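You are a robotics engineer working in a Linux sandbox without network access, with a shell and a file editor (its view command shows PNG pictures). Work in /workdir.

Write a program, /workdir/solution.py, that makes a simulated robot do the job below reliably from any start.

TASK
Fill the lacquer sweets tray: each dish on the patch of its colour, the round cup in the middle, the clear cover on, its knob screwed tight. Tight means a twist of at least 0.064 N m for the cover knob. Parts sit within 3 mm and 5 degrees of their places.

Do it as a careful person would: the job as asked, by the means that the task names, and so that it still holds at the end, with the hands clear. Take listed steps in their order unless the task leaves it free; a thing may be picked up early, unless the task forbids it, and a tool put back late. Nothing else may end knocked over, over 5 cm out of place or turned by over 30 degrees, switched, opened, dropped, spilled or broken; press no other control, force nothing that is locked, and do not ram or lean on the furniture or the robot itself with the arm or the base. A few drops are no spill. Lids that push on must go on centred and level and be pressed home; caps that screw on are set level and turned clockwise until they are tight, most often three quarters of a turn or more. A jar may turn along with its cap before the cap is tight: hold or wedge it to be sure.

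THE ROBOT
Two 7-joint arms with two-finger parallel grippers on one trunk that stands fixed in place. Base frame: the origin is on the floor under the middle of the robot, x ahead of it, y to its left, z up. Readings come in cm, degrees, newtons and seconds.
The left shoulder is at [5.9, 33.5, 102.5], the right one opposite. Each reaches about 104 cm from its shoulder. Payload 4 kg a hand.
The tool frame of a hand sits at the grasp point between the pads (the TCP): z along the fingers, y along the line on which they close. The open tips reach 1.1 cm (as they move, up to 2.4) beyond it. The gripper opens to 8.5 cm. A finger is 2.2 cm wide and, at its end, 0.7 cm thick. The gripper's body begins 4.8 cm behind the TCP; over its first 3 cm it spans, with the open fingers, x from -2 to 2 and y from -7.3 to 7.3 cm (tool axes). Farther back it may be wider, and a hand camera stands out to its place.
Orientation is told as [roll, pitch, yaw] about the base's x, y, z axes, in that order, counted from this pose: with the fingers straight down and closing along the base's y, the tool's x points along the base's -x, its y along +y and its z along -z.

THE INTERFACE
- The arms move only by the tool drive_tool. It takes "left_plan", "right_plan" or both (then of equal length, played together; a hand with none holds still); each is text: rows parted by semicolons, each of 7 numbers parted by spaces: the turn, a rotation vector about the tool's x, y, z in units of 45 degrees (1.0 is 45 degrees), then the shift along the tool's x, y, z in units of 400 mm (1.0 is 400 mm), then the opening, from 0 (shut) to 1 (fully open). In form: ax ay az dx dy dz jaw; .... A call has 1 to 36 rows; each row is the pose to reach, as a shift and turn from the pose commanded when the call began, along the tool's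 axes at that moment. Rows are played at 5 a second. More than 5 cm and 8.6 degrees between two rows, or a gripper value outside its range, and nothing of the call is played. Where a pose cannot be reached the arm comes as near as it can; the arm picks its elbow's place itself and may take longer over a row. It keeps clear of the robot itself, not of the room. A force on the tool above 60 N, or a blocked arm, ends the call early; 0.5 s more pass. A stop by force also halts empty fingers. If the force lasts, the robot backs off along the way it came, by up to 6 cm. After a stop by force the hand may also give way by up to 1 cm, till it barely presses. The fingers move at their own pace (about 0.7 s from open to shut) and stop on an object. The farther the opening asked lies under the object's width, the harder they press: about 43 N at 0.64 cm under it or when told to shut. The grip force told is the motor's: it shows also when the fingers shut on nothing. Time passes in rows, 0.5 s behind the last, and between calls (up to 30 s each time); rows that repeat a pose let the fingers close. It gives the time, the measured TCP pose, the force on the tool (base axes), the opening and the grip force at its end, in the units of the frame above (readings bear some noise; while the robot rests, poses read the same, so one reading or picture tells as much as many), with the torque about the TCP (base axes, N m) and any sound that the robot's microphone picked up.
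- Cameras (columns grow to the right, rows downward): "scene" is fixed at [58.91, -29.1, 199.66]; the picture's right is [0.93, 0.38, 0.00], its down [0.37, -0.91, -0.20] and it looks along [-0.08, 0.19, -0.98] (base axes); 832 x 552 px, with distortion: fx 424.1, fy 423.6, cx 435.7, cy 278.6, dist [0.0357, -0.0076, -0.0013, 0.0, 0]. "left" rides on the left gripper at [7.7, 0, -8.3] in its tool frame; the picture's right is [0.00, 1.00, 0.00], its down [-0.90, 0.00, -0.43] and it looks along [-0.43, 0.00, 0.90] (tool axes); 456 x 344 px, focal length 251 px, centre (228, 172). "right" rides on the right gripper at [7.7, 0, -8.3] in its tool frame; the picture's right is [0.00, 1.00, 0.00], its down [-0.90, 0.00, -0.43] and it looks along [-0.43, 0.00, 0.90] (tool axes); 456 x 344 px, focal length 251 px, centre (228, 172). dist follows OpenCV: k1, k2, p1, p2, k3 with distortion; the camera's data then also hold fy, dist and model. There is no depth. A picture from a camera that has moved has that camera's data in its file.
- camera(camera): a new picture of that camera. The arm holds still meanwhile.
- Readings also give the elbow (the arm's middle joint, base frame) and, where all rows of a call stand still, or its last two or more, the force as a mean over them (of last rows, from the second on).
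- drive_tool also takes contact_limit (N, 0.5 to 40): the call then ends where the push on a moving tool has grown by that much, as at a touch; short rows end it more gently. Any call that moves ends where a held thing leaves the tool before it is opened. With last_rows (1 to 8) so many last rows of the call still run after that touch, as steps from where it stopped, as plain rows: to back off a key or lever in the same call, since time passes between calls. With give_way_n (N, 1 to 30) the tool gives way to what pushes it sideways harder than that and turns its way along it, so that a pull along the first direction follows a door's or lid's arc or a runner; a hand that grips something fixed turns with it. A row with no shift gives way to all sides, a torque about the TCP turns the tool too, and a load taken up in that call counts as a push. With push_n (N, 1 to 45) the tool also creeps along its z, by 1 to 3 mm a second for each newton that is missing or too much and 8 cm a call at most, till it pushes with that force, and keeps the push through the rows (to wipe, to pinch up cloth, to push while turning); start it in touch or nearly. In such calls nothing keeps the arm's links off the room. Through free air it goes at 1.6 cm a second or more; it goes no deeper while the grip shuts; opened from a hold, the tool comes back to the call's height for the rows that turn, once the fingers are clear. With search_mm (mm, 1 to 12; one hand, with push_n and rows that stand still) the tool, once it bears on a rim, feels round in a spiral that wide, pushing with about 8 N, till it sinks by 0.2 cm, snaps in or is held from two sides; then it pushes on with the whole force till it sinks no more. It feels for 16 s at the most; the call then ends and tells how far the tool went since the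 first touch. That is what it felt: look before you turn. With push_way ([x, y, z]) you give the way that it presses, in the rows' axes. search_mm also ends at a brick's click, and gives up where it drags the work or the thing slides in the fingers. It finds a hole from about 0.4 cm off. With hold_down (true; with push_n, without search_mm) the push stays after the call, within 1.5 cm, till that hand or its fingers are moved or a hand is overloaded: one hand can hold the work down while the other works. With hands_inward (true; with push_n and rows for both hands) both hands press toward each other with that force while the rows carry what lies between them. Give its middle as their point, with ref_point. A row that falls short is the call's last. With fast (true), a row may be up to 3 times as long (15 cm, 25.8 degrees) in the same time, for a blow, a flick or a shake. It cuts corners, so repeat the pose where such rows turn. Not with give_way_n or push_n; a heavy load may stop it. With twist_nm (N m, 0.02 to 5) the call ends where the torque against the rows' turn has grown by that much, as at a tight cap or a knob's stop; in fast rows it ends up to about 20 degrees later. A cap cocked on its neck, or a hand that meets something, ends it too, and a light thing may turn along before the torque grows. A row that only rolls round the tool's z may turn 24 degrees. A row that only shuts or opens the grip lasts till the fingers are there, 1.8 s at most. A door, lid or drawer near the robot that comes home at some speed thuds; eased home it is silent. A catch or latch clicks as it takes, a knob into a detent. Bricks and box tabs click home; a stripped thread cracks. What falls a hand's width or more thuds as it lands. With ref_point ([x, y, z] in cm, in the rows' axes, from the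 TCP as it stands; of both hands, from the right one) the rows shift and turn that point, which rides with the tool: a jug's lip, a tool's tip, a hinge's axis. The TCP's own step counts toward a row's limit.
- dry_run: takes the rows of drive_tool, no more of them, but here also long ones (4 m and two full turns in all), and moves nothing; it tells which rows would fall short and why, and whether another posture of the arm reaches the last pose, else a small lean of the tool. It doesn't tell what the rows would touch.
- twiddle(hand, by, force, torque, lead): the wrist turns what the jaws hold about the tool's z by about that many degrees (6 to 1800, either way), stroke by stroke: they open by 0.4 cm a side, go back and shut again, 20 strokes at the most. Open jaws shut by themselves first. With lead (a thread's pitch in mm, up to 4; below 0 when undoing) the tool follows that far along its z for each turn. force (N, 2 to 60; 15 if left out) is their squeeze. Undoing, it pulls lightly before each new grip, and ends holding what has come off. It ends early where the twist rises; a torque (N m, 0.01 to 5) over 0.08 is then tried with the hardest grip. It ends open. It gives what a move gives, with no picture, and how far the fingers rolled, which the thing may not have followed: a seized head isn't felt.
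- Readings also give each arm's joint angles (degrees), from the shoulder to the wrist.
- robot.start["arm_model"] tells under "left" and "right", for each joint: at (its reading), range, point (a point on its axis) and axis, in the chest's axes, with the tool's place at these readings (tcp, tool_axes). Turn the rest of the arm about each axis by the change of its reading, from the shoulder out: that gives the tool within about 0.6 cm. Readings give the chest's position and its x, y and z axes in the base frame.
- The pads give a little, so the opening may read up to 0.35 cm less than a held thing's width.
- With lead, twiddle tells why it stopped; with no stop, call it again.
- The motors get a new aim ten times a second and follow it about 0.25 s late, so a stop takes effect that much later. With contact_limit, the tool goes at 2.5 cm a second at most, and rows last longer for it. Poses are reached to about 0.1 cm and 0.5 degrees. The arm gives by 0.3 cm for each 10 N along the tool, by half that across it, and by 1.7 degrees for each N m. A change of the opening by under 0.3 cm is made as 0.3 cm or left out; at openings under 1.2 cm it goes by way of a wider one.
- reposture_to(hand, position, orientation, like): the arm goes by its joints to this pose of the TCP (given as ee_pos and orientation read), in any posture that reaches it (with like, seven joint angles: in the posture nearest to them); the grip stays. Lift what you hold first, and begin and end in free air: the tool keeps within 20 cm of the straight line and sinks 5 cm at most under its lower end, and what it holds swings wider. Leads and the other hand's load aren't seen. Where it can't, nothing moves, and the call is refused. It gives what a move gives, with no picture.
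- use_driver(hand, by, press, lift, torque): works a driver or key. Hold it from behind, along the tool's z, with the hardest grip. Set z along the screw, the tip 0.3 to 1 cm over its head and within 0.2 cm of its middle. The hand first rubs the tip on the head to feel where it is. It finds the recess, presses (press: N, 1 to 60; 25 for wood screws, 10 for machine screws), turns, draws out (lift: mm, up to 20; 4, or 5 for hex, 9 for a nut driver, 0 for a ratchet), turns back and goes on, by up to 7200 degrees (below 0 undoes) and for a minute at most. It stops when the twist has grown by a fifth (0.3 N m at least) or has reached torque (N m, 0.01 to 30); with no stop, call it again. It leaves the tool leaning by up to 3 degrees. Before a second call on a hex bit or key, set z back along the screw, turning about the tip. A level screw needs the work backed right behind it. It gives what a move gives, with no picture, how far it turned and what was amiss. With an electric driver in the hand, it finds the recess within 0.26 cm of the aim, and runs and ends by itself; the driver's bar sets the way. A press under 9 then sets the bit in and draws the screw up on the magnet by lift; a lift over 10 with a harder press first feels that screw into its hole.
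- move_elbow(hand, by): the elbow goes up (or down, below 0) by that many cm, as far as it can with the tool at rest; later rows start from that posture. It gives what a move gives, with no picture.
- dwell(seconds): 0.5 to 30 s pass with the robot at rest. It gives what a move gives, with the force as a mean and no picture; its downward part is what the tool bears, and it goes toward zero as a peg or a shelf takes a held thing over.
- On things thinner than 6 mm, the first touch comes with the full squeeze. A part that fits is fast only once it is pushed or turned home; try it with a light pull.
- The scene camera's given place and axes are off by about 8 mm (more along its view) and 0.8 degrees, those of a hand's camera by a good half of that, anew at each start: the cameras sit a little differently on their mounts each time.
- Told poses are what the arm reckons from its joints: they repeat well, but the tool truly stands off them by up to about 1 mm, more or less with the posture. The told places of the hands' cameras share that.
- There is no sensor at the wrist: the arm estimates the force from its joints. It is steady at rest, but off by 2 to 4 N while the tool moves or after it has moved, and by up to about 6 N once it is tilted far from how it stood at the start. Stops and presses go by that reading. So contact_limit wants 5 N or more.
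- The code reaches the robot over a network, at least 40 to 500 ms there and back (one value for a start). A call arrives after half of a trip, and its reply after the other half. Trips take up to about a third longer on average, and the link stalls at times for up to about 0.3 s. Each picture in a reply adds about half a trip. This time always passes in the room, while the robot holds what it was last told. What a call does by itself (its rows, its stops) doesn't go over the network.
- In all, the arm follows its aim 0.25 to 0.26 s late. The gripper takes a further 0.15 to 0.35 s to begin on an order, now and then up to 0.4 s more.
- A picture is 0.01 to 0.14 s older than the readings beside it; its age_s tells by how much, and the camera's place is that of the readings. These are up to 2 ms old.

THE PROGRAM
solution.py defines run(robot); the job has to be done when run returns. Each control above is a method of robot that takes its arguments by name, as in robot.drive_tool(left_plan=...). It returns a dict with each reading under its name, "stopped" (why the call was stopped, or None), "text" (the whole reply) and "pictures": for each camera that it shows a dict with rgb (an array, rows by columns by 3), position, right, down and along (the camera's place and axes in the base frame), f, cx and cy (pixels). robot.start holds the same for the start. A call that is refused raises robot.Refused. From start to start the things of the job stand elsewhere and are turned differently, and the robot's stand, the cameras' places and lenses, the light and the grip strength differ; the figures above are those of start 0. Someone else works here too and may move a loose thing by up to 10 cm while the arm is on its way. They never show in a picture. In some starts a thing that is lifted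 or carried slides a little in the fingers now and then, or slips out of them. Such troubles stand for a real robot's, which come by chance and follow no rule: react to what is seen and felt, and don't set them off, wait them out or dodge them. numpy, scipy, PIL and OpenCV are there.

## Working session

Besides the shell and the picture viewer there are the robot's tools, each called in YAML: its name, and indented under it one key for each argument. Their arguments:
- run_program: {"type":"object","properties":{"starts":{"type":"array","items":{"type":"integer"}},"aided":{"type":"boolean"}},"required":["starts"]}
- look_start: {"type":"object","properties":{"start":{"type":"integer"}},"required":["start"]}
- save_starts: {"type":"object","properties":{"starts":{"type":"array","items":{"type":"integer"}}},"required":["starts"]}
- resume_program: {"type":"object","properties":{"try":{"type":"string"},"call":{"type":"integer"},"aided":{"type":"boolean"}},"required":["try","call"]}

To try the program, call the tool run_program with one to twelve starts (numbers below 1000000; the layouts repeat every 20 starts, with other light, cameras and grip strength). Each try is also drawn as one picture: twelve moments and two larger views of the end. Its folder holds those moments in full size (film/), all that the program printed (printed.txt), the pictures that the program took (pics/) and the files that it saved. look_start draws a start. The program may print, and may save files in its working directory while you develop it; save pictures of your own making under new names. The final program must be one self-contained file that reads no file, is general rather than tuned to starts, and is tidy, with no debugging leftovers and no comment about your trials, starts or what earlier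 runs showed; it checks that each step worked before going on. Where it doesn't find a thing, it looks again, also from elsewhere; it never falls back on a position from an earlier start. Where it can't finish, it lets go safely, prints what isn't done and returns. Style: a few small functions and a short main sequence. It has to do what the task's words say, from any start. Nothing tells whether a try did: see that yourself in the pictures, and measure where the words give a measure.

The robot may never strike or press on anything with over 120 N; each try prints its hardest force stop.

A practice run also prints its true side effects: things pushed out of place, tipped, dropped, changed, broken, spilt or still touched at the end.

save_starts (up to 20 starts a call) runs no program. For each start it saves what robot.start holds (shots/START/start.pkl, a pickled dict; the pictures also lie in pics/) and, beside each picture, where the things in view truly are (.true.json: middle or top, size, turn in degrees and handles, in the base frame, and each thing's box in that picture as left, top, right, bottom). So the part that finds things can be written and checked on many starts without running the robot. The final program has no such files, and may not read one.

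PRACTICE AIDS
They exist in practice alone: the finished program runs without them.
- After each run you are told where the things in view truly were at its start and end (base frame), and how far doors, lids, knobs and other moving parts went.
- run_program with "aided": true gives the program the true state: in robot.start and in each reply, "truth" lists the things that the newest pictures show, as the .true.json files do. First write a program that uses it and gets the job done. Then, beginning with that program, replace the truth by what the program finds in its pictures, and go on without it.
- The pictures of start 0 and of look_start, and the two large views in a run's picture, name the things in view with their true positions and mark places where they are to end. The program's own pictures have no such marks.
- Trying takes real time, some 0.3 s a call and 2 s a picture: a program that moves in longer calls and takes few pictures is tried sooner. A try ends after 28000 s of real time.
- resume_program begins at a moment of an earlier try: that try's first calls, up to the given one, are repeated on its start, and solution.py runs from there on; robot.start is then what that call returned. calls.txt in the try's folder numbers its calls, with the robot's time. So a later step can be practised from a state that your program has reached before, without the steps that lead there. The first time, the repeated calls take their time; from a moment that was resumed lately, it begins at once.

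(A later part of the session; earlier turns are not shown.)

View /workdir/v/s.png

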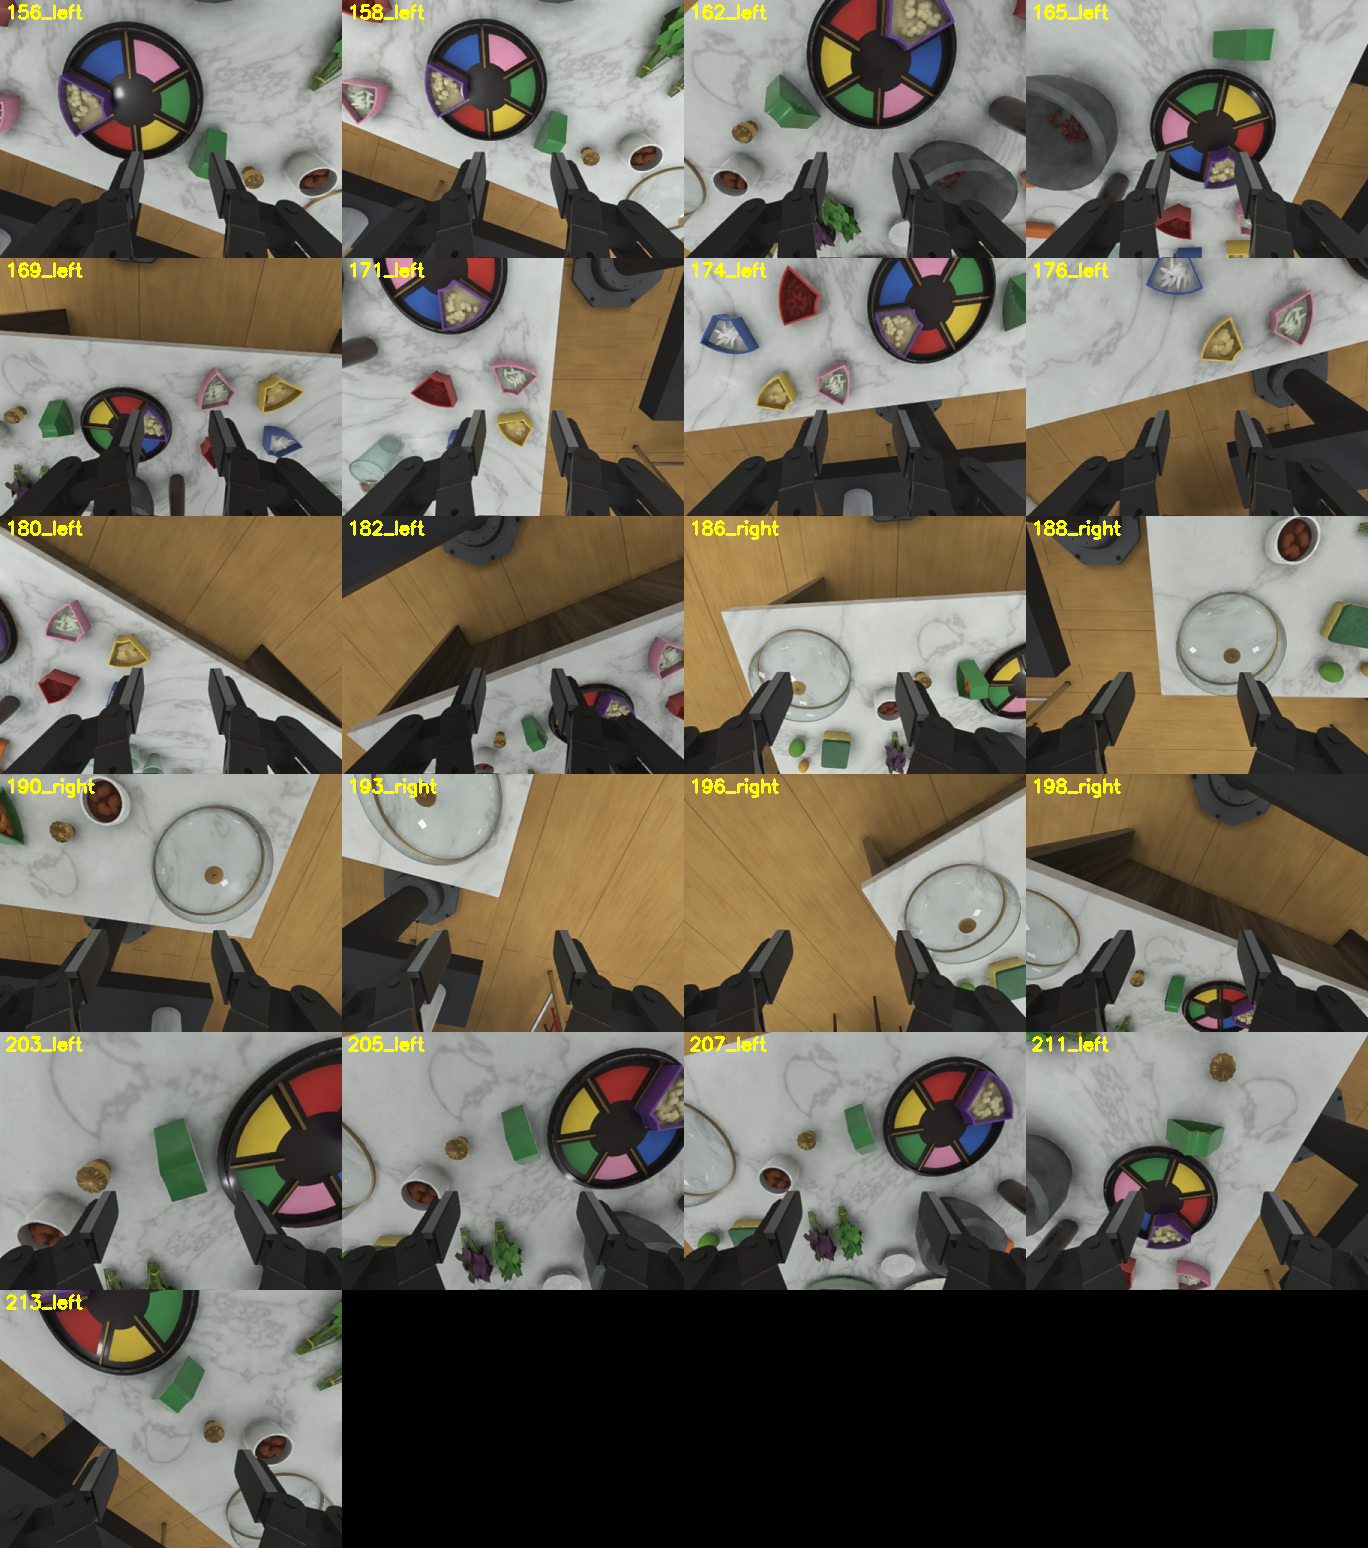

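```bash
cd /workdir && grep -n "lean\|PIVOT\|\.lay(" src/[a-f]_*.py | grep -v "^src/c_hand.py.*lean, shift" | cut -c1-170; cat dev.py
```

```text
src/a_geometry.py:25:PIVOT = 1.5         # the height of the axis about which a fallen thing is stood up
src/a_geometry.py:135:    leans: the ways in which it can lie once it has been touched."""
src/a_geometry.py:140:        self.pose, self.rest, self.lean, self.leans, self.touched = None, None, 0, (0,), False
src/a_geometry.py:146:    def lay(self, lean):
src/a_geometry.py:160:    def __init__(self, name, colour, stack, hinge, leans, width, grip, seat=None, mouth=None):
src/a_geometry.py:162:        self.colour, self.stack, self.hinge, self.leans = colour, stack, np.array(hinge), leans
src/a_geometry.py:164:        self.lay(0)
src/a_geometry.py:166:    def lay(self, lean):
src/a_geometry.py:167:        """Take it to lean by this much, its top toward +y."""
src/a_geometry.py:168:        hinge = upright(*self.hinge * np.sign([abs(lean), lean, abs(lean), lean]))
src/a_geometry.py:169:        rings = apply(frame(turn=(-lean, 0, 0)) @ inv(hinge), self.stack)
src/a_geometry.py:170:        self.lean, self.rings = lean, rings - (0, 0, rings[..., 2].min())
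src/a_geometry.py:172:        self.edges, self.is_round = self.seen_from(np.array([0, .01, 99])), lean % 180 == self.hinge[3] == 0
src/a_geometry.py:174:        self.width, self.grip = (np.ptp(self.body[:, 0]), PIVOT - .6) if lean else self.standing
src/a_geometry.py:178:        if self.mouth and not self.lean:
src/a_geometry.py:250:    cover.opaque = apply(on_stud, knob.lay(0).body)
src/c_hand.py:12:    count = 1 + int(max(norm(shift) / step, (abs(turn) + norm(lean)) / 7.5))
src/c_hand.py:14:    return [frame(start[:3, 3] + share * shift, share * lean) @ axes @ upright(0, 0, 0, share * turn)
src/d_table.py:90:        before, leans = thing.lean, thing.leans if thing.touched else (0,)
src/d_table.py:91:        pose, score, lean = max(((*self.search(view, thing.lay(lean)), lean) for lean in leans), key=itemgetter(1))
src/d_table.py:93:            thing.lay(before)
src/d_table.py:95:        self.put(thing.lay(lean), pose)
src/d_table.py:103:        if thing.lean or norm(off[:3, 3]) > .28 or tilt_of(off) > 2.5 or abs(yaw_of(off)) > 4:
src/f_job.py:33:        if not table.spot(table.look(hand), thing, SURE - .1 * bool(thing.lean)):
src/f_job.py:131:    """Lay a fallen thing at a free spot, take it anew with a leaning hand, and lean the other way by a quarter turn."""
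src/f_job.py:132:    thing, obstacles, end = hand.load, table.obstacles(hand.load), min(abs(hand.load.lean), 90) - 28
src/f_job.py:134:    def leaning(spot, lean, height):
src/f_job.py:135:        return spot @ frame((0, 0, PIVOT + height), (0, lean, 0)) @ upright(0, 0, tip_length(thing.width) - .5)
src/f_job.py:138:        points = [apply(leaning(spot, lean, 0), hand_points(thing.width + SLACK)) for lean in (-28, end)]
src/f_job.py:143:    laid = spot @ upright(0, 0, 0, 90 * np.sign(thing.lean))
src/f_job.py:145:    travel(table, hand, leaning(spot, 0, thing.height + 2.5))
src/f_job.py:146:    hand.move(leaning(spot, -28, thing.height + .5))
src/f_job.py:147:    hand.move(leaning(spot, -28, 0), .3, contact_limit=7)
src/f_job.py:149:    hand.move(leaning(spot, -28, 3.5))
src/f_job.py:150:    hand.move(leaning(spot, end, 3.5))
src/f_job.py:151:    hand.move(leaning(spot, end, -.2), .12, contact_limit=6)
src/f_job.py:153:    hand.move(leaning(spot, end, 8.5))
src/f_job.py:154:    hand.move(leaning(spot, 0, 8.5))
src/f_job.py:168:        elif thing.lean:
import pickle,glob,sys,json
exec(open('/workdir/clean.py').read())
np.set_printoptions(suppress=True,linewidth=200,precision=2)
def load(run): return pickle.load(open(sorted(glob.glob(f'/workdir/runs/{run}*'))[0]+'/log.pkl','rb'))
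class FakeRobot:
    def __init__(s,start): s.start=start
def P(p): return 'None' if p is None else f'({p[0,3]:.2f},{p[1,3]:.2f},{p[2,3]:.2f} y{yaw_of(p):.1f} t{tilt_of(p):.1f})'
def state(L,n):
    k=[x for x in L['looks'] if x['n']==n][0]
    t=Table(FakeRobot(L['start']))
    for x in t.things: x.pose,x.rest=k['poses'].get(x.name),k['rests'].get(x.name)
    if 'knob' not in k['poses']: add_knob(t.cover,t.knob); t.things.remove(t.knob)
    t.tray.edges=tray_edges(t.dishes)
    h=t.hands[k['side']=='right']; h.pose,h.width=k['hand'],k['width']
    if 'cameras' in L: h.camera=L['cameras'][k['side']=='right']
    else:
        e=np.eye(4); e[:3]=np.transpose([k['pic'][q] for q in ('right','down','along','position')]); h.camera=inv(h.pose)@frame(e[:3,3],turn_of(e))@L['mounts'][k['side']=='right']
    return t,View(k['pic'],h),k
def overlay(v,k,items,z=3,crop=None):
    im=cv2.resize(k['pic']['rgb'][...,::-1].copy(),None,fx=z,fy=z,interpolation=cv2.INTER_CUBIC)
    for thing,pose,H in items:
        e=moved(thing.seen_from(apply(inv(pose),v.eye[:3,3])),pose); f,s=shows(e,v,H); e2=only(e,s)
        if not s.any(): continue
        sp,nm,ok=match(e2,v,2.); pr=v.project(e2.at); d=np.abs(((pr-sp)*nm).sum(1))
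        pix=v.focal/norm(pose[:3,3]-v.eye[:3,3])
        for p,o,dd in zip(pr,ok,d): cv2.circle(im,tuple((((p+.5)*z-.5)*4).round().astype(int)),5,(0,255,0) if o and dd<max(.9,.07*pix) else (0,200,255) if o else (0,0,255),-1,cv2.LINE_AA,2)
    if crop: im=im[crop[1]*z:crop[3]*z,crop[0]*z:crop[2]*z]
    return im
```

```bash
cd /workdir; ls; cat build.sh; cat -n src/a_geometry.py
```

```text
b1.py
b10.py
b11.py
b12.py
b13.py
b13x.py
b14.py
b2.py
b3.py
b4.py
b4x.py
b5.py
b6.py
b7.py
b7x.py
b8.py
b9.py
build.sh
chk.py
clean.py
col.py
dev.py
ex1.py
ex2.py
ex3.py
ex3b.py
ex4.py
hm.py
lib0.py
m2.py
m3.py
m4.py
m5.npy
m5b.npy
meas.py
mkresume.py
pics
rep.py
runs
sheet.py
shots
solution.py
src
src_014
src_019
src_028
src_038
src_043
start0
t1.py
t10.py
t11.py
t12.py
t13.py
t14.py
t15.py
t16.py
t17.py
t18.py
t19.py
t2.py
t20.py
t21.py
t22.py
t23.py
t24.py
t25.py
t26.py
t3.py
t4.py
t5.py
t6.py
t7.py
t8.py
t9.py
t_49.py
t_cal.py
t_in.py
t_knob.py
t_match.py
t_pink.py
t_pink2.py
t_stats.py
tune.py
v
#!/bin/bash
cd /workdir; cat src/[a-y]_*.py > clean.py
if [ "$1" = clean ]; then cp clean.py solution.py; else cat clean.py src/z_debug.py > solution.py; fi
python -c "exec(open('solution.py').read())" && wc -l clean.py
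     1	"""Fill the lacquer sweets tray, put its cover on and screw the knob tight.
     2	
     3	Each hand calibrates its camera on the tray. Parts are found by fitting their outlines to the hand
     4	cameras' pictures: before each grip, in the hand, and again after they are set down.
     5	Lengths are in cm and angles in degrees. A pose is a 4x4 matrix; a thing's origin is under its middle.
     6	"""
     7	import contextlib
     8	import itertools
     9	from collections import namedtuple
    10	from operator import itemgetter
    11	
    12	import cv2
    13	import numpy as np
    14	from numpy.linalg import inv, norm
    15	from scipy import ndimage
    16	from scipy.optimize import least_squares
    17	from scipy.spatial import cKDTree
    18	from scipy.spatial.transform import Rotation
    19	
    20	TABLE = 82.0        # height of the table top
    21	FLOOR = 0.8         # the tray's floor, and the ledge that bears the cover, over the table
    22	BOSS = 5.27         # the brass disc that bears the knob, over the cover's foot
    23	STUD = 6.0          # the tip of the threaded stud, over the cover's foot
    24	MID = 5.73          # from the tray's middle to the middle of a dish
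    25	PIVOT = 1.5         # the height of the axis about which a fallen thing is stood up
    26	SURE = .55          # the share of a thing's edges that must agree with a close view
    27	PATCHES = ('red', 'yellow', 'green', 'pink', 'blue', 'purple')      # anticlockwise round the tray
    28	COLOURS = {         # hue, its spread, and chroma, with the table taken as white
    29	    'red': (1, 12, .55), 'yellow': (46, 9, .65), 'green': (127, 28, .30), 'pink': (336, 16, .35),
    30	    'blue': (222, 18, .48), 'purple': (268, 20, .38), 'brass': (36, 12, .30), 'date': (13, 14, .18)}
    31	
    32	
    33	class Trouble(Exception):
    34	    """A step cannot be done."""
    35	
    36	
    37	# ---------------------------------------------------------------- poses
    38	
    39	DOWN = np.diag([-1., 1, -1, 1])     # the tool's axes with the fingers straight down
    40	
    41	
    42	def frame(shift=(0, 0, 0), turn=(0, 0, 0)):
    43	    pose = np.eye(4)
    44	    pose[:3, :3] = cv2.Rodrigues(np.radians(np.array(turn, float)))[0]
    45	    pose[:3, 3] = shift
    46	    return pose
    47	
    48	
    49	def upright(x, y, z, yaw=0.):
    50	    return frame((x, y, z), (0, 0, yaw))
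    51	
    52	
    53	def apply(pose, points):
    54	    return np.asarray(points) @ pose[:3, :3].T + pose[:3, 3]
    55	
    56	
    57	def raised(pose, height):
    58	    return upright(0, 0, height) @ pose
    59	
    60	
    61	def turn_of(pose):
    62	    return Rotation.from_matrix(pose[:3, :3]).as_rotvec(degrees=True)
    63	
    64	
    65	def yaw_of(pose):
    66	    return np.degrees(np.arctan2(pose[1, 0] - pose[0, 1], pose[0, 0] + pose[1, 1]))
    67	
    68	
    69	def tilt_of(pose):
    70	    return np.degrees(np.arccos(np.clip(pose[2, 2], -1, 1)))
    71	
    72	
    73	def apart(pose, other):
    74	    """The level distance between two poses."""
    75	    return norm(pose[:2, 3] - other[:2, 3])
    76	
    77	
    78	def wrap(angle):
    79	    return (angle + 180) % 360 - 180
    80	
    81	
    82	def unit(vectors):
    83	    return vectors / norm(vectors, axis=-1, keepdims=True)
    84	
    85	
    86	# ---------------------------------------------------------------- shapes
    87	
    88	# Points on an outline, with the colour on their left. An edge shows only while the wall under or
    89	# over it faces the camera by a cosine between low and high.
    90	Edges = namedtuple('Edges', 'at along colour low high')
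    91	RIM, FOOT, PAINTED = (-1, .05), (.25, 1), (-1, 1)
    92	
    93	
    94	def arc(radius, start=0, end=360, count=48):
    95	    angles = np.radians(np.linspace(start, end, count + 1))
    96	    return radius * np.c_[np.cos(angles), np.sin(angles)]
    97	
    98	
    99	def sector(inner, outer, gap, kept=np.s_[1:-1]):
   100	    """The four sides of a sixth of a ring, set in by gap from the dividing lines; as a rule without the corners."""
   101	    near, far = (30 - np.degrees(np.arcsin(gap / radius)) for radius in (inner, outer))
   102	    back, front = arc(outer, -far, far, 22), arc(inner, near, -near, 8)
   103	    sides = [back, np.linspace(back[-1], front[0], 17), front, np.linspace(front[-1], back[0], 17)]
   104	    return [side[kept] - (MID, 0) for side in sides]
   105	
   106	
   107	def outline(lines, height, colour, facing, hole=False):
   108	    lines = [line[::-1] if hole else line for line in lines]
   109	    at = np.vstack([(line[1:] + line[:-1]) / 2 for line in lines])
   110	    along = unit(np.vstack([np.diff(line, axis=0) for line in lines]))
   111	    full = lambda value: np.full(len(at), value)
   112	    return Edges(np.c_[at, full(height)], np.c_[along, full(0)], full(colour), *map(full, facing))
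   113	
   114	
   115	def join(*parts):
   116	    return Edges(*map(np.concatenate, zip(*parts)))
   117	
   118	
   119	def moved(edges, pose):
   120	    return edges._replace(at=apply(pose, edges.at), along=edges.along @ pose[:3, :3].T)
   121	
   122	
   123	def only(edges, chosen):
   124	    return Edges(*(column[chosen] for column in edges))
   125	
   126	
   127	def prism(points, low, high):
   128	    return np.vstack([np.c_[points, np.full(len(points), z)] for z in np.linspace(low, high, int(high - low) + 2)])
   129	
   130	
   131	class Thing:
   132	    """edges: what is fitted; key: the height of the edges searched for; body: points on its surface;
   133	    width and grip: where the pads hold it, and their tips' height over its foot;
   134	    seat: its place in the tray; rest: its pose in the tray, while it sits on its seat;
   135	    leans: the ways in which it can lie once it has been touched."""
   136	
   137	    def __init__(self, name, edges, key, body, width=None, grip=None, seat=None, is_round=True):
   138	        self.name, self.edges, self.key, self.body, self.opaque = name, edges, key, body, body
   139	        self.width, self.grip, self.seat, self.is_round = width, grip, seat, is_round
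   140	        self.pose, self.rest, self.lean, self.leans, self.touched = None, None, 0, (0,), False
   141	
   142	    radius = property(lambda self: norm(self.body[:, :2], axis=1).max())
   143	    height = property(lambda self: self.body[:, 2].max())
   144	    sure = property(lambda self: SURE if self.radius > 6 else SURE + .2)
   145	
   146	    def lay(self, lean):
   147	        return self
   148	
   149	    def seen_from(self, eye):
   150	        return self.edges
   151	
   152	    def credit(self, view, pose):
   153	        return 1.
   154	
   155	
   156	class Tippy(Thing):
   157	    """A thing that can fall over: a stack of level rings. Its outline is their silhouette, or its mouth if it
   158	    stands upright and has one. The pads turn it back about the x axis of its hinge (x, y, z, yaw)."""
   159	
   160	    def __init__(self, name, colour, stack, hinge, leans, width, grip, seat=None, mouth=None):
   161	        super().__init__(name, None, None, None, seat=seat)
   162	        self.colour, self.stack, self.hinge, self.leans = colour, stack, np.array(hinge), leans
   163	        self.standing, self.mouth = (width, grip), mouth
   164	        self.lay(0)
   165	
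   166	    def lay(self, lean):
   167	        """Take it to lean by this much, its top toward +y."""
   168	        hinge = upright(*self.hinge * np.sign([abs(lean), lean, abs(lean), lean]))
   169	        rings = apply(frame(turn=(-lean, 0, 0)) @ inv(hinge), self.stack)
   170	        self.lean, self.rings = lean, rings - (0, 0, rings[..., 2].min())
   171	        self.body = self.opaque = self.rings.reshape(-1, 3)
   172	        self.edges, self.is_round = self.seen_from(np.array([0, .01, 99])), lean % 180 == self.hinge[3] == 0
   173	        self.key = self.edges.at[0, 2]
   174	        self.width, self.grip = (np.ptp(self.body[:, 0]), PIVOT - .6) if lean else self.standing
   175	        return self
   176	
   177	    def seen_from(self, eye):
   178	        if self.mouth and not self.lean:
   179	            return self.mouth
   180	        middle = self.body.mean(axis=0)
   181	        way = unit(eye - middle)
   182	        plane = frame(middle, unit(np.cross((0, 0, 1), way)) * np.degrees(np.arccos(way[2])))
   183	        local, mask = apply(inv(plane), self.rings), np.zeros((800, 800), np.uint8)
   184	        spots = local[..., :2] / (1 - local[..., 2:] / norm(eye - middle)) * 50 + 400
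   185	        for pair in zip(spots, spots[1:]):
   186	            cv2.fillConvexPoly(mask, cv2.convexHull(np.vstack(pair).round().astype(np.int32)), 1)
   187	        contour = cv2.findContours(mask, cv2.RETR_EXTERNAL, cv2.CHAIN_APPROX_NONE)[0][0][::-7, 0]
   188	        return moved(outline([(contour - 400) / 50], 0, self.colour, PAINTED), plane)
   189	
   190	    def credit(self, view, pose):
   191	        """The end that faces the camera must be hollow if it is the mouth, and plain if it is the foot."""
   192	        if not (self.mouth and self.touched):
   193	            return 1.
   194	        foot, mouth = apply(pose, self.rings[[0, -1]])
   195	        for end, other in ((foot, mouth), (mouth, foot)):
   196	            if unit(view.eye[:3, 3] - end.mean(axis=0)) @ unit(end[0] - other[0]) > .15:
   197	                return 1. if view.hollow(end) == (end is mouth) else .3
   198	        return .85
   199	
   200	
   201	class Knob(Tippy):
   202	    def credit(self, view, pose):
   203	        """Brass is duller than an orange fruit of the same size."""
   204	        inside = apply(pose, (self.rings + self.body.mean(axis=0)) / 2)
   205	        return 1. if np.median(sample(view.saturation, view.project(inside))) < .62 else .3
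   206	
   207	
   208	def seat_of(colour):
   209	    return upright(0, 0, FLOOR, 60 * PATCHES.index(colour)) @ upright(MID, 0, 0)
   210	
   211	
   212	def make_dish(colour):
   213	    outer, inner = sector(3.11, 8.55, .26), sector(3.40, 8.26, .55)
   214	    mouth = join(outline(outer, 3., colour, RIM), outline(inner, 3., colour, RIM, hole=True))
   215	    stack = prism(np.vstack(sector(3.11, 8.55, .26, np.s_[::2])), 0, 3.).reshape(5, -1, 3)
   216	    return Tippy(colour + ' dish', colour, stack, (-.29, .9, 1.5, 30), (0, 90, -90, 180), 5.64, 1.6, seat_of(colour), mouth)
   217	
   218	
   219	def make_cup():
   220	    mouth = join(outline([arc(2.88)], 4.4, 'white', RIM), outline([arc(2.57)], 4.4, 'date', FOOT),
   221	                 outline([arc(2.57)], 4.4, 'white', (.1, 1), hole=True))
   222	    stack = prism(arc(2.88, count=24)[1:], 0, 4.4).reshape(-1, 24, 3)
   223	    return Tippy('cup', 'china', stack, (0, 0, 2.2, 0), (0, 90, -90, 180), 5.8, 3.25, upright(0, 0, FLOOR), mouth)
   224	
   225	
   226	def make_knob():
   227	    profile = (1.1, 0), (1.1, .2), (.6, .55), (.6, 1.), (1.49, 1.45), (1.49, 2.6), (1.1, 2.9), (0, 3.05)
   228	    stack = [np.c_[arc(radius, count=24)[1:], np.full(24, z)] for radius, z in profile]
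   229	    return Knob('knob', 'brass', stack, (0, 0, 2., 0), (0, 73, 90, 180), 2.95, .9)
   230	
   231	
   232	def make_cover():
   233	    outer, inner, disc = [arc(9.45, count=64)], [arc(9.09, count=64)], [arc(1.37)]
   234	    edges = join(outline(outer, .55, 'brass', RIM), outline(outer, .1, 'brass', (.05, 1)),
   235	                 outline(inner, .1, 'brass', (.05, 1), hole=True), outline(inner, .55, 'brass', RIM, hole=True),
   236	                 outline([arc(9.41, count=96)], 3.7, 'glass', (-.35, .05)),
   237	                 outline(disc, BOSS, 'brass', RIM), outline(disc, 4.81, 'brass', (.05, 1)))
   238	    boss = prism(arc(1.4, count=12), 4.8, STUD)
   239	    body = np.vstack([prism(arc(9.4), 0, 3.8), prism(arc(7, count=24), 4.7, 4.7), prism(arc(4, count=16), 5, 5), boss])
   240	    cover = Thing('cover', edges, .3, body, 2.95, BOSS + 1.3, upright(0, 0, FLOOR))
   241	    cover.opaque = boss[boss[:, 2] < BOSS + .2]
   242	    return cover
   243	
   244	
   245	def add_knob(cover, knob):
   246	    """From now on the knob is the cover's handle."""
   247	    on_stud = upright(0, 0, BOSS + .2)
   248	    head = join(outline([arc(1.52)], 2.58, 'brass', RIM), outline([arc(1.48)], 1.45, 'brass', (.05, .35)))
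   249	    cover.edges = join(only(cover.edges, cover.edges.at[:, 2] < 4), moved(head, on_stud))
   250	    cover.opaque = apply(on_stud, knob.lay(0).body)
   251	    cover.body = np.vstack([cover.body, cover.opaque])
   252	
   253	
   254	def tray_edges(dishes):
   255	    """The tray's outline, its bare patches, and the rims of the dishes that are in it."""
   256	    parts = [outline([arc(9.68, count=96)], .75, 'black', (-.4, .15)), outline([arc(9., count=96)], 1.93, 'black', (-1, -.6)),
   257	             outline([arc(9.68, count=96)], .05, 'black', (.45, 1))]
   258	    for colour, dish in zip(PATCHES, dishes):
   259	        patch = outline(sector(3.96, 7.8, .77), .05, colour, PAINTED)
   260	        parts.append(moved(patch, dish.seat) if dish.rest is None else moved(dish.edges, dish.rest))
   261	    return join(*parts)
   262	
   263	
   264	def make_tray(dishes):
   265	    body = np.vstack([prism(arc(9.5), 0, 2.), prism(arc(6.5, count=24), 0, FLOOR), prism(arc(2.5, count=12), 0, FLOOR)])
   266	    return Thing('tray', tray_edges(dishes), FLOOR, body, is_round=False)
```

```bash
cd /workdir; cat -n src/b_vision.py; cat -n src/c_hand.py
```

```text
     1	
     2	
     3	# ---------------------------------------------------------------- seeing
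     4	
     5	FLAT = (9, 9, 0, 0, 0, 90)          # how freely a fit may shift and turn a thing that stands on a known level
     6	HELD = (9, 9, 1.5, .3, .3, 90)      # ... one that may have slid between the pads
     7	LOOSE = (9, 9, 1.5, 15, 15, 90)     # ... and one that may lie anyhow
     8	
     9	
    10	def tip_length(width):
    11	    """How far the finger tips reach beyond the TCP at this opening."""
    12	    return np.sqrt(5.71 ** 2 - (width / 2 - .49) ** 2) - 3.25
    13	
    14	
    15	def finger_hulls(width):
    16	    pad = [(1.1, 0, 0), (1.1, .8, 0), (1.1, 1.4, 2), (1.1, 0, 4), (1.1, 1.6, 4)]
    17	    link = [(1.5, 1, 3.6), (1.5, 3, 4.6), (2, 4.5, 7.2), (2, -.5, 7), (1.5, 0, 4)]
    18	    return [np.array([(front * x, side * (width / 2 + y), z - tip_length(width)) for x, y, z in part for front in (-1, 1)])
    19	            for part in (pad, link) for side in (-1, 1)]
    20	
    21	
    22	def sample(image, spots):
    23	    spots = spots.astype(np.float32)
    24	    return cv2.remap(image, spots[..., 0], spots[..., 1], cv2.INTER_LINEAR)
    25	
    26	
    27	class View:
    28	    """A picture from a hand's camera, white-balanced on the table."""
    29	
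    30	    def __init__(self, picture, hand):
    31	        rgb = cv2.GaussianBlur(picture['rgb'].astype(np.float32), (0, 0), .6)
    32	        bright = rgb.max(axis=2)
    33	        pale = (rgb.min(axis=2) > .7 * bright) & (bright > .5 * np.percentile(bright, 95))
    34	        self.rgb = rgb / (np.median(rgb[pale], axis=0) if pale.any() else np.float32(160))
    35	        self.hue, self.saturation, self.value = cv2.split(cv2.cvtColor(self.rgb, cv2.COLOR_RGB2HSV))
    36	        self.chroma = self.saturation * self.value
    37	        self.focal, self.centre = picture['f'], np.array([picture['cx'], picture['cy']]) - .5
    38	        self.tool, self.eye, self.width, self.layers = hand.pose, hand.pose @ hand.camera, hand.width, {}
    39	
    40	    def project(self, points):
    41	        local = (points - self.eye[:3, 3]) @ self.eye[:3, :3]
    42	        return local[..., :2] / np.maximum(local[..., 2:], .5) * self.focal + self.centre
    43	
    44	    def likeness(self, colour):
    45	        """How strongly each pixel shows a colour: about 1 on it, 0 off it."""
    46	        if colour not in self.layers:
    47	            if colour == 'black':
    48	                layer = np.clip(1.5 - 1.6 * self.value - 2 * self.chroma, 0, 1)
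    49	            elif colour == 'glass':
    50	                layer = np.clip(2.2 - 2 * self.value - 6 * self.chroma, 0, 1.2)
    51	            elif colour == 'white':
    52	                layer = np.clip(self.value - 2 * self.chroma, 0, 1.5) ** 3
    53	            elif colour == 'china':
    54	                layer = np.clip(self.value - self.chroma, 0, 1.2) ** 8
    55	            else:
    56	                hue, spread, chroma = COLOURS[colour]
    57	                strength = self.chroma / chroma
    58	                layer = np.exp(-(wrap(self.hue - hue) / spread) ** 2) * np.clip(np.minimum(strength, 3.2 - 1.2 * strength), 0, 1.2)
    59	            self.layers[colour] = layer.astype(np.float32)
    60	        return self.layers[colour]
    61	
    62	    def hollow(self, ring):
    63	        """Whether the inside of a ring differs in colour from its rim."""
    64	        middle = ring.mean(axis=0)
    65	        rim, *inside = colours = sample(self.rgb, self.project(middle + np.multiply.outer((.93, .7, .4), ring - middle)))
    66	        shown = colours.any(axis=2).all(axis=0)
    67	        return shown.any() and np.median((norm(inside - rim, axis=2) / (norm(rim, axis=1) + .05))[:, shown]) > .11
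    68	
    69	    def cover_heights(self, things):
    70	        """For each pixel, the height under which the fingers or these things may hide what is there."""
    71	        heights = np.zeros(self.value.shape, np.float32)
    72	        hulls = sorted((apply(thing.pose, thing.opaque) for thing in things), key=lambda hull: hull[:, 2].max())
    73	        tops = [hull[:, 2].max() - .4 for hull in hulls] + [999] * 4
    74	        for hull, top in zip(hulls + [apply(self.tool, hull) for hull in finger_hulls(self.width)], tops):
    75	            cv2.fillConvexPoly(heights, cv2.convexHull(self.project(hull).round().astype(np.int32)), float(top))
    76	        heights[[0, -1]] = heights[:, [0, -1]] = 999
    77	        return cv2.dilate(heights, np.ones((7, 7)))
    78	
    79	
    80	def shows(edges, view, heights):
    81	    """Which of these edges (in the base frame) face the camera, and which of those are in plain sight."""
    82	    facing = (np.cross(edges.along, (0, 0, 1)) * unit(view.eye[:3, 3] - edges.at)).sum(axis=1)
    83	    facing = (facing >= edges.low) & (facing <= edges.high)
    84	    column, row = np.clip(view.project(edges.at).round(), 0, np.array(heights.shape[::-1]) - 1).astype(int).T
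    85	    return facing, facing & (edges.at[:, 2] > heights[row, column])
    86	
    87	
    88	def match(edges, view, reach):
    89	    """Search reach pixels across each edge for its step in colour: the spots, their normals, and which were found."""
    90	    spots = view.project(edges.at)
    91	    normals = unit(view.project(edges.at + .01 * edges.along) - spots)[:, ::-1] * (-1, 1)
    92	    steps = np.arange(-int(2 * reach) - 4, int(2 * reach) + 5) / 2
    93	    scan = spots[:, None] + normals[:, None] * steps[:, None]
    94	    rgb, like = sample(view.rgb, scan), np.zeros(scan.shape[:2], np.float32)
    95	    for colour in np.unique(edges.colour):
    96	        like[edges.colour == colour] = sample(view.likeness(colour), scan[edges.colour == colour])
    97	    slope = norm(rgb[:, 5:-1] - rgb[:, 1:-5], axis=2) + np.maximum(like[:, 1:-5] - like[:, 5:-1], 0)
    98	    before, here, after = slope[:, :-2], slope[:, 1:-1], slope[:, 2:]
    99	    inside, outside, steps = like[:, 1:-7], like[:, 7:-1], steps[4:-4]
   100	    good = (here >= before) & (here > after) & (here > .04) & (inside > 1.25 * outside + .08)
   101	    merit = good * np.sqrt(here * np.abs(inside - outside)) * np.exp(-(steps / reach) ** 2)
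   102	    best = np.arange(len(spots)), merit.argmax(axis=1)
   103	    between = .25 * (before - after)[best] / np.minimum((before - 2 * here + after)[best], -1e-6)
   104	    return spots + normals * (steps[best[1]] + np.clip(between, -.5, .5))[:, None], normals, good[best]
   105	
   106	
   107	def fit(view, thing, start, heights, freedom=FLAT, reach=.5):
   108	    """Fit a thing's edges to a view from a pose within reach cm: the pose, and the share of edges that agree."""
   109	    freedom = np.array(freedom, float) * (1, 1, 1, 1, 1, not thing.is_round)
   110	    free, change = np.flatnonzero(freedom), np.zeros(6)
   111	    posed = lambda change: start @ frame(change[:3], change[3:])
   112	    pixels = view.focal / norm(start[:3, 3] - view.eye[:3, 3])
   113	    for radius in np.geomspace(max(reach * pixels, 2.), 2., 7):
   114	        edges = thing.seen_from(apply(inv(posed(change)), view.eye[:3, 3]))
   115	        facing, seen = shows(moved(edges, posed(change)), view, heights)
   116	        if seen.sum() < max(15, .25 * facing.sum()):
   117	            return start, 0.
   118	        edges = only(edges, seen)
   119	        spots, normals, found = match(moved(edges, posed(change)), view, radius)
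   120	        misses = lambda change: ((view.project(apply(posed(change), edges.at)) - spots) * normals).sum(axis=1)
   121	        slopes = np.array([misses(change + .01 * np.eye(6)[k]) - misses(change) for k in free]).T / .01
   122	        for _ in range(3):
   123	            weighted = slopes.T * found / (1 + (misses(change) / (.25 * radius)) ** 2)
   124	            stiffness = 2. / freedom[free] ** 2
   125	            change[free] -= np.linalg.solve(weighted @ slopes + np.diag(stiffness), weighted @ misses(change) + stiffness * change[free])
   126	    agree = found & (np.abs(misses(change)) < max(.9, .07 * pixels))
   127	    groups = [agree[edges.colour == colour] for colour in np.unique(edges.colour)]
   128	    shares = [max(group.mean(), .03) for group in groups if len(group) >= 8] or [.03]
   129	    in_sight = min(1, seen.sum() / facing.sum() + .4)
   130	    return posed(change), np.exp(np.mean(np.log(shares))) * in_sight * thing.credit(view, posed(change))
   131	
   132	
   133	def guesses(view, thing, level, count=4, cell=.2):
   134	    """The likeliest poses of a thing standing on a level: its outline matched against the view seen from above."""
   135	    middle = view.eye[:3, 3] + view.eye[:3, 2] * (level - view.eye[2, 3]) / view.eye[2, 2]
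   136	    span = np.arange(-1, 1, cell / (view.eye[2, 3] - level)) * (view.eye[2, 3] - level)
   137	    grid = np.stack(np.meshgrid(middle[0] + span, middle[1] + span, [level + thing.key], indexing='ij'), -1)[:, :, 0]
   138	    edges = only(thing.edges, np.abs(thing.edges.at[:, 2] - thing.key) < .3)
   139	    layers = {colour: cv2.GaussianBlur(sample(view.likeness(colour), view.project(grid)), (0, 0), .7) for colour in set(edges.colour)}
   140	    half, peaks = int(thing.radius / cell) + 6, []
   141	    nearness = 1 if thing.pose is None else .3 + 1 / (1 + (norm(grid[..., :2] - thing.pose[:2, 3], axis=2) / 12) ** 2)
   142	    for yaw in np.arange(0, 360, 360 if thing.is_round else 8):
   143	        turned, response = moved(edges, upright(0, 0, 0, yaw)), 0
   144	        for colour, layer in layers.items():
   145	            part, kernel = only(turned, turned.colour == colour), np.zeros((2 * half + 1,) * 2, np.float32)
   146	            for offset, weight in ((.12, 1), (-.3, -1)):
   147	                spots = (part.at + offset * np.cross((0, 0, 1), part.along))[:, :2] / cell + half
   148	                np.add.at(kernel, tuple(spots.round().astype(int).T), weight)
   149	            response = response + nearness * cv2.filter2D(layer, -1, kernel, borderType=cv2.BORDER_CONSTANT)
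   150	        tops = np.argwhere((response == cv2.dilate(response, np.ones((9, 9)))) & (response > max(.5 * response.max(), 3)))
   151	        peaks += [(response[i, j], *grid[i, j, :2], yaw) for i, j in tops]
   152	    chosen = []
   153	    for _, x, y, yaw in sorted(peaks, reverse=True)[:200]:
   154	        if all(np.hypot(x - a, y - b) > .8 or abs(wrap(yaw - c)) > 20 for a, b, c in chosen):
   155	            chosen.append((x, y, yaw))
   156	    return [upright(x, y, level, yaw) for x, y, yaw in chosen[:count]]
     1	
     2	
     3	# ---------------------------------------------------------------- the hands
     4	
     5	SLACK = 1.0         # how much wider than a thing the fingers open
     6	
     7	
     8	def between(start, goal, turn=None, step=2.5):
     9	    """Poses a row apart from start to goal, turning about the vertical by turn, or else the short way."""
    10	    turn = wrap(yaw_of(goal) - yaw_of(start)) if turn is None else turn
    11	    lean, shift = turn_of(goal @ upright(0, 0, 0, -turn) @ inv(start)), goal[:3, 3] - start[:3, 3]
    12	    count = 1 + int(max(norm(shift) / step, (abs(turn) + norm(lean)) / 7.5))
    13	    axes = frame(turn=turn_of(start))
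    14	    return [frame(start[:3, 3] + share * shift, share * lean) @ axes @ upright(0, 0, 0, share * turn)
    15	            for share in np.arange(1, count + 1) / count]
    16	
    17	
    18	def hand_points(width):
    19	    """Points on the underside of a hand: fingers, body, camera and wrist."""
    20	    fingers = [(x, side * (width / 2 + y), z - tip_length(width))
    21	               for x in (-1, 1) for side in (-1, 1) for y, z in ((.4, 0), (1., 1.2), (1.4, 3))]
    22	    body = [(x, y, 4.8) for x in (-2, 2) for y in np.linspace(-7.3, 7.3, 7)]
    23	    camera = [(x, y, 6.5) for x in (-10, -7.5, -5, 4) for y in np.linspace(-4.5, 4.5, 5)]
    24	    wrist = [(4.5, y, z) for y in (-3, 3) for z in (10, 14, 18)]
    25	    return np.array(fingers + body + camera + wrist)
    26	
    27	
    28	class Hand:
    29	    """One arm. Its pose has z up, y along the jaws and the camera toward -x; aim is the pose last commanded."""
    30	
    31	    def __init__(self, robot, side):
    32	        self.robot, self.side, self.sign = robot, side, 1 if side == 'left' else -1
    33	        self.shoulder = frame(np.add(robot.start['chest position'], robot.start['arm_model'][side]['point'][1]))
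    34	        self.read(robot.start)
    35	        picture, eye = robot.start['pictures'][side], np.eye(4)
    36	        eye[:3] = np.transpose([picture[key] for key in ('right', 'down', 'along', 'position')])
    37	        self.camera = inv(self.pose) @ frame(eye[:3, 3], turn_of(eye))
    38	        self.aim, self.opening, self.load, self.hold = self.pose, 8.5, None, None
    39	
    40	    def read(self, reply):
    41	        axes = Rotation.from_euler('xyz', reply[self.side + '_orientation'], degrees=True)
    42	        self.pose = frame(reply[self.side + '_ee_pos'], axes.as_rotvec(degrees=True))
    43	        self.width, self.squeeze, self.stopped = reply[self.side + '_width'], reply[self.side + '_grasp_force'], reply['stopped']
    44	        self.twist, self.joints = reply[self.side + '_wrist_torque'][2], reply[self.side + '_joint angles']
    45	        roughly = 170 - self.joints[6]
    46	        self.wound = roughly + wrap(self.winding(self.pose) - roughly)
    47	
    48	    def bearing(self, pose):
    49	        x, y = pose[:2, 3] - self.shoulder[:2, 3]
    50	        return np.degrees(np.arctan2(y, x))
    51	
    52	    def winding(self, pose):
    53	        """How far the wrist is wound at a pose; its joint allows 0 to 360 degrees."""
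    54	        return self.sign * (yaw_of(pose) - self.bearing(pose)) % 360
    55	
    56	    def station(self, x, y, z, wound):
    57	        """The nearest level pose in reach, with the wrist wound so far."""
    58	        way = np.array([x, y]) - self.shoulder[:2, 3]
    59	        spot = upright(*(self.shoulder[:2, 3] + unit(way) * min(norm(way), np.interp(z, (92, 104, 112), (70.4, 64, 57)))), z)
    60	        return spot @ upright(0, 0, 0, self.bearing(spot) + self.sign * wound)
    61	
    62	    def placing(self, goal):
    63	        """The pose that brings the load to a goal. A load held far from level is left so."""
    64	        return goal @ inv(self.hold if tilt_of(self.hold) < 8 else upright(*self.hold[:3, 3], yaw_of(self.hold)))
    65	
    66	    def reposture(self, goal):
    67	        """Go to a level pose by the joints, into the posture that leaves each of them most room."""
    68	        with contextlib.suppress(self.robot.Refused):
    69	            self.read(self.robot.reposture_to(hand=self.side, position=goal[:3, 3].tolist(), orientation=[0, 0, float(yaw_of(goal))],
    70	                                              like=[0, 10, 20, 90, 0, 80, 165]))
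    71	            self.aim = self.pose
    72	
    73	    def play(self, rows, **guards):
    74	        """Play rows of (turn, shift) in the hand's axes, and notice if the load is gone."""
    75	        plan = ';'.join(' '.join(f'{value:.5f}' for value in (*(DOWN[:3, :3] @ turn / 45), *(DOWN[:3, :3] @ shift / 40), self.opening / 8.5))
    76	                        for turn, shift in rows)
    77	        try:
    78	            self.read(self.robot.drive_tool(**{self.side + '_plan': plan}, **guards))
    79	        except self.robot.Refused as refusal:
    80	            raise Trouble(f'a move was refused: {refusal}')
    81	        self.aim = self.aim @ frame(*rows[-1][::-1])
    82	        error = inv(self.aim) @ self.pose
    83	        trust = 1 if self.stopped or norm(error[:3, 3]) > .25 or norm(turn_of(error)) > 1.5 else .25
    84	        self.aim = self.aim @ frame(trust * error[:3, 3], trust * turn_of(error))
    85	        if self.load:
    86	            self.load.pose = self.pose @ self.hold
    87	            if self.squeeze < 6:
    88	                lost, self.load = self.load, None
    89	                raise Trouble(f'the {lost.name} slipped out of the fingers')
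    90	
    91	    def follow(self, path, **guards):
    92	        for first in range(0, len(path), 20):
    93	            steps = [inv(self.aim) @ pose for pose in path[first:first + 20]]
    94	            self.play([(turn_of(step), step[:3, 3]) for step in steps], **guards)
    95	            if self.stopped:
    96	                break
    97	
    98	    def move(self, goal, step=2., **guards):
    99	        self.follow(between(self.aim, goal, step=step), **guards)
   100	
   101	    def rise(self, height):
   102	        self.move(self.aim @ upright(0, 0, height))
   103	
   104	    def roll(self, angle, pace=24., wait=0, **guards):
   105	        """Turn clockwise about the fingers' axis; gives how far it went."""
   106	        before, shares = self.wound, np.linspace(0, 1, int(abs(angle) / pace) + 2)[1:]
   107	        self.play([((0, 0, -angle * share), (0, 0, 0)) for share in np.r_[np.zeros(wait), shares]], **guards)
   108	        return self.sign * (before - self.wound)
   109	
   110	    def set_jaws(self, opening):
   111	        self.opening = opening
   112	        self.play([((0, 0, 0), (0, 0, 0))])
   113	
   114	    def grip(self, thing):
   115	        opening = self.opening
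   116	        self.set_jaws(thing.width - .9)
   117	        if self.squeeze < 10 or not -.45 < self.width - thing.width < .45 + tilt_of(thing.pose) / 25:
   118	            self.set_jaws(opening)
   119	            raise Trouble(f'the fingers missed the {thing.name}')
   120	        self.load, self.hold = thing, inv(self.pose) @ thing.pose
   121	
   122	    def release(self):
   123	        thing, self.load = self.load, None
   124	        self.set_jaws(min(max(self.width, thing.width) + SLACK, 8.5))
```

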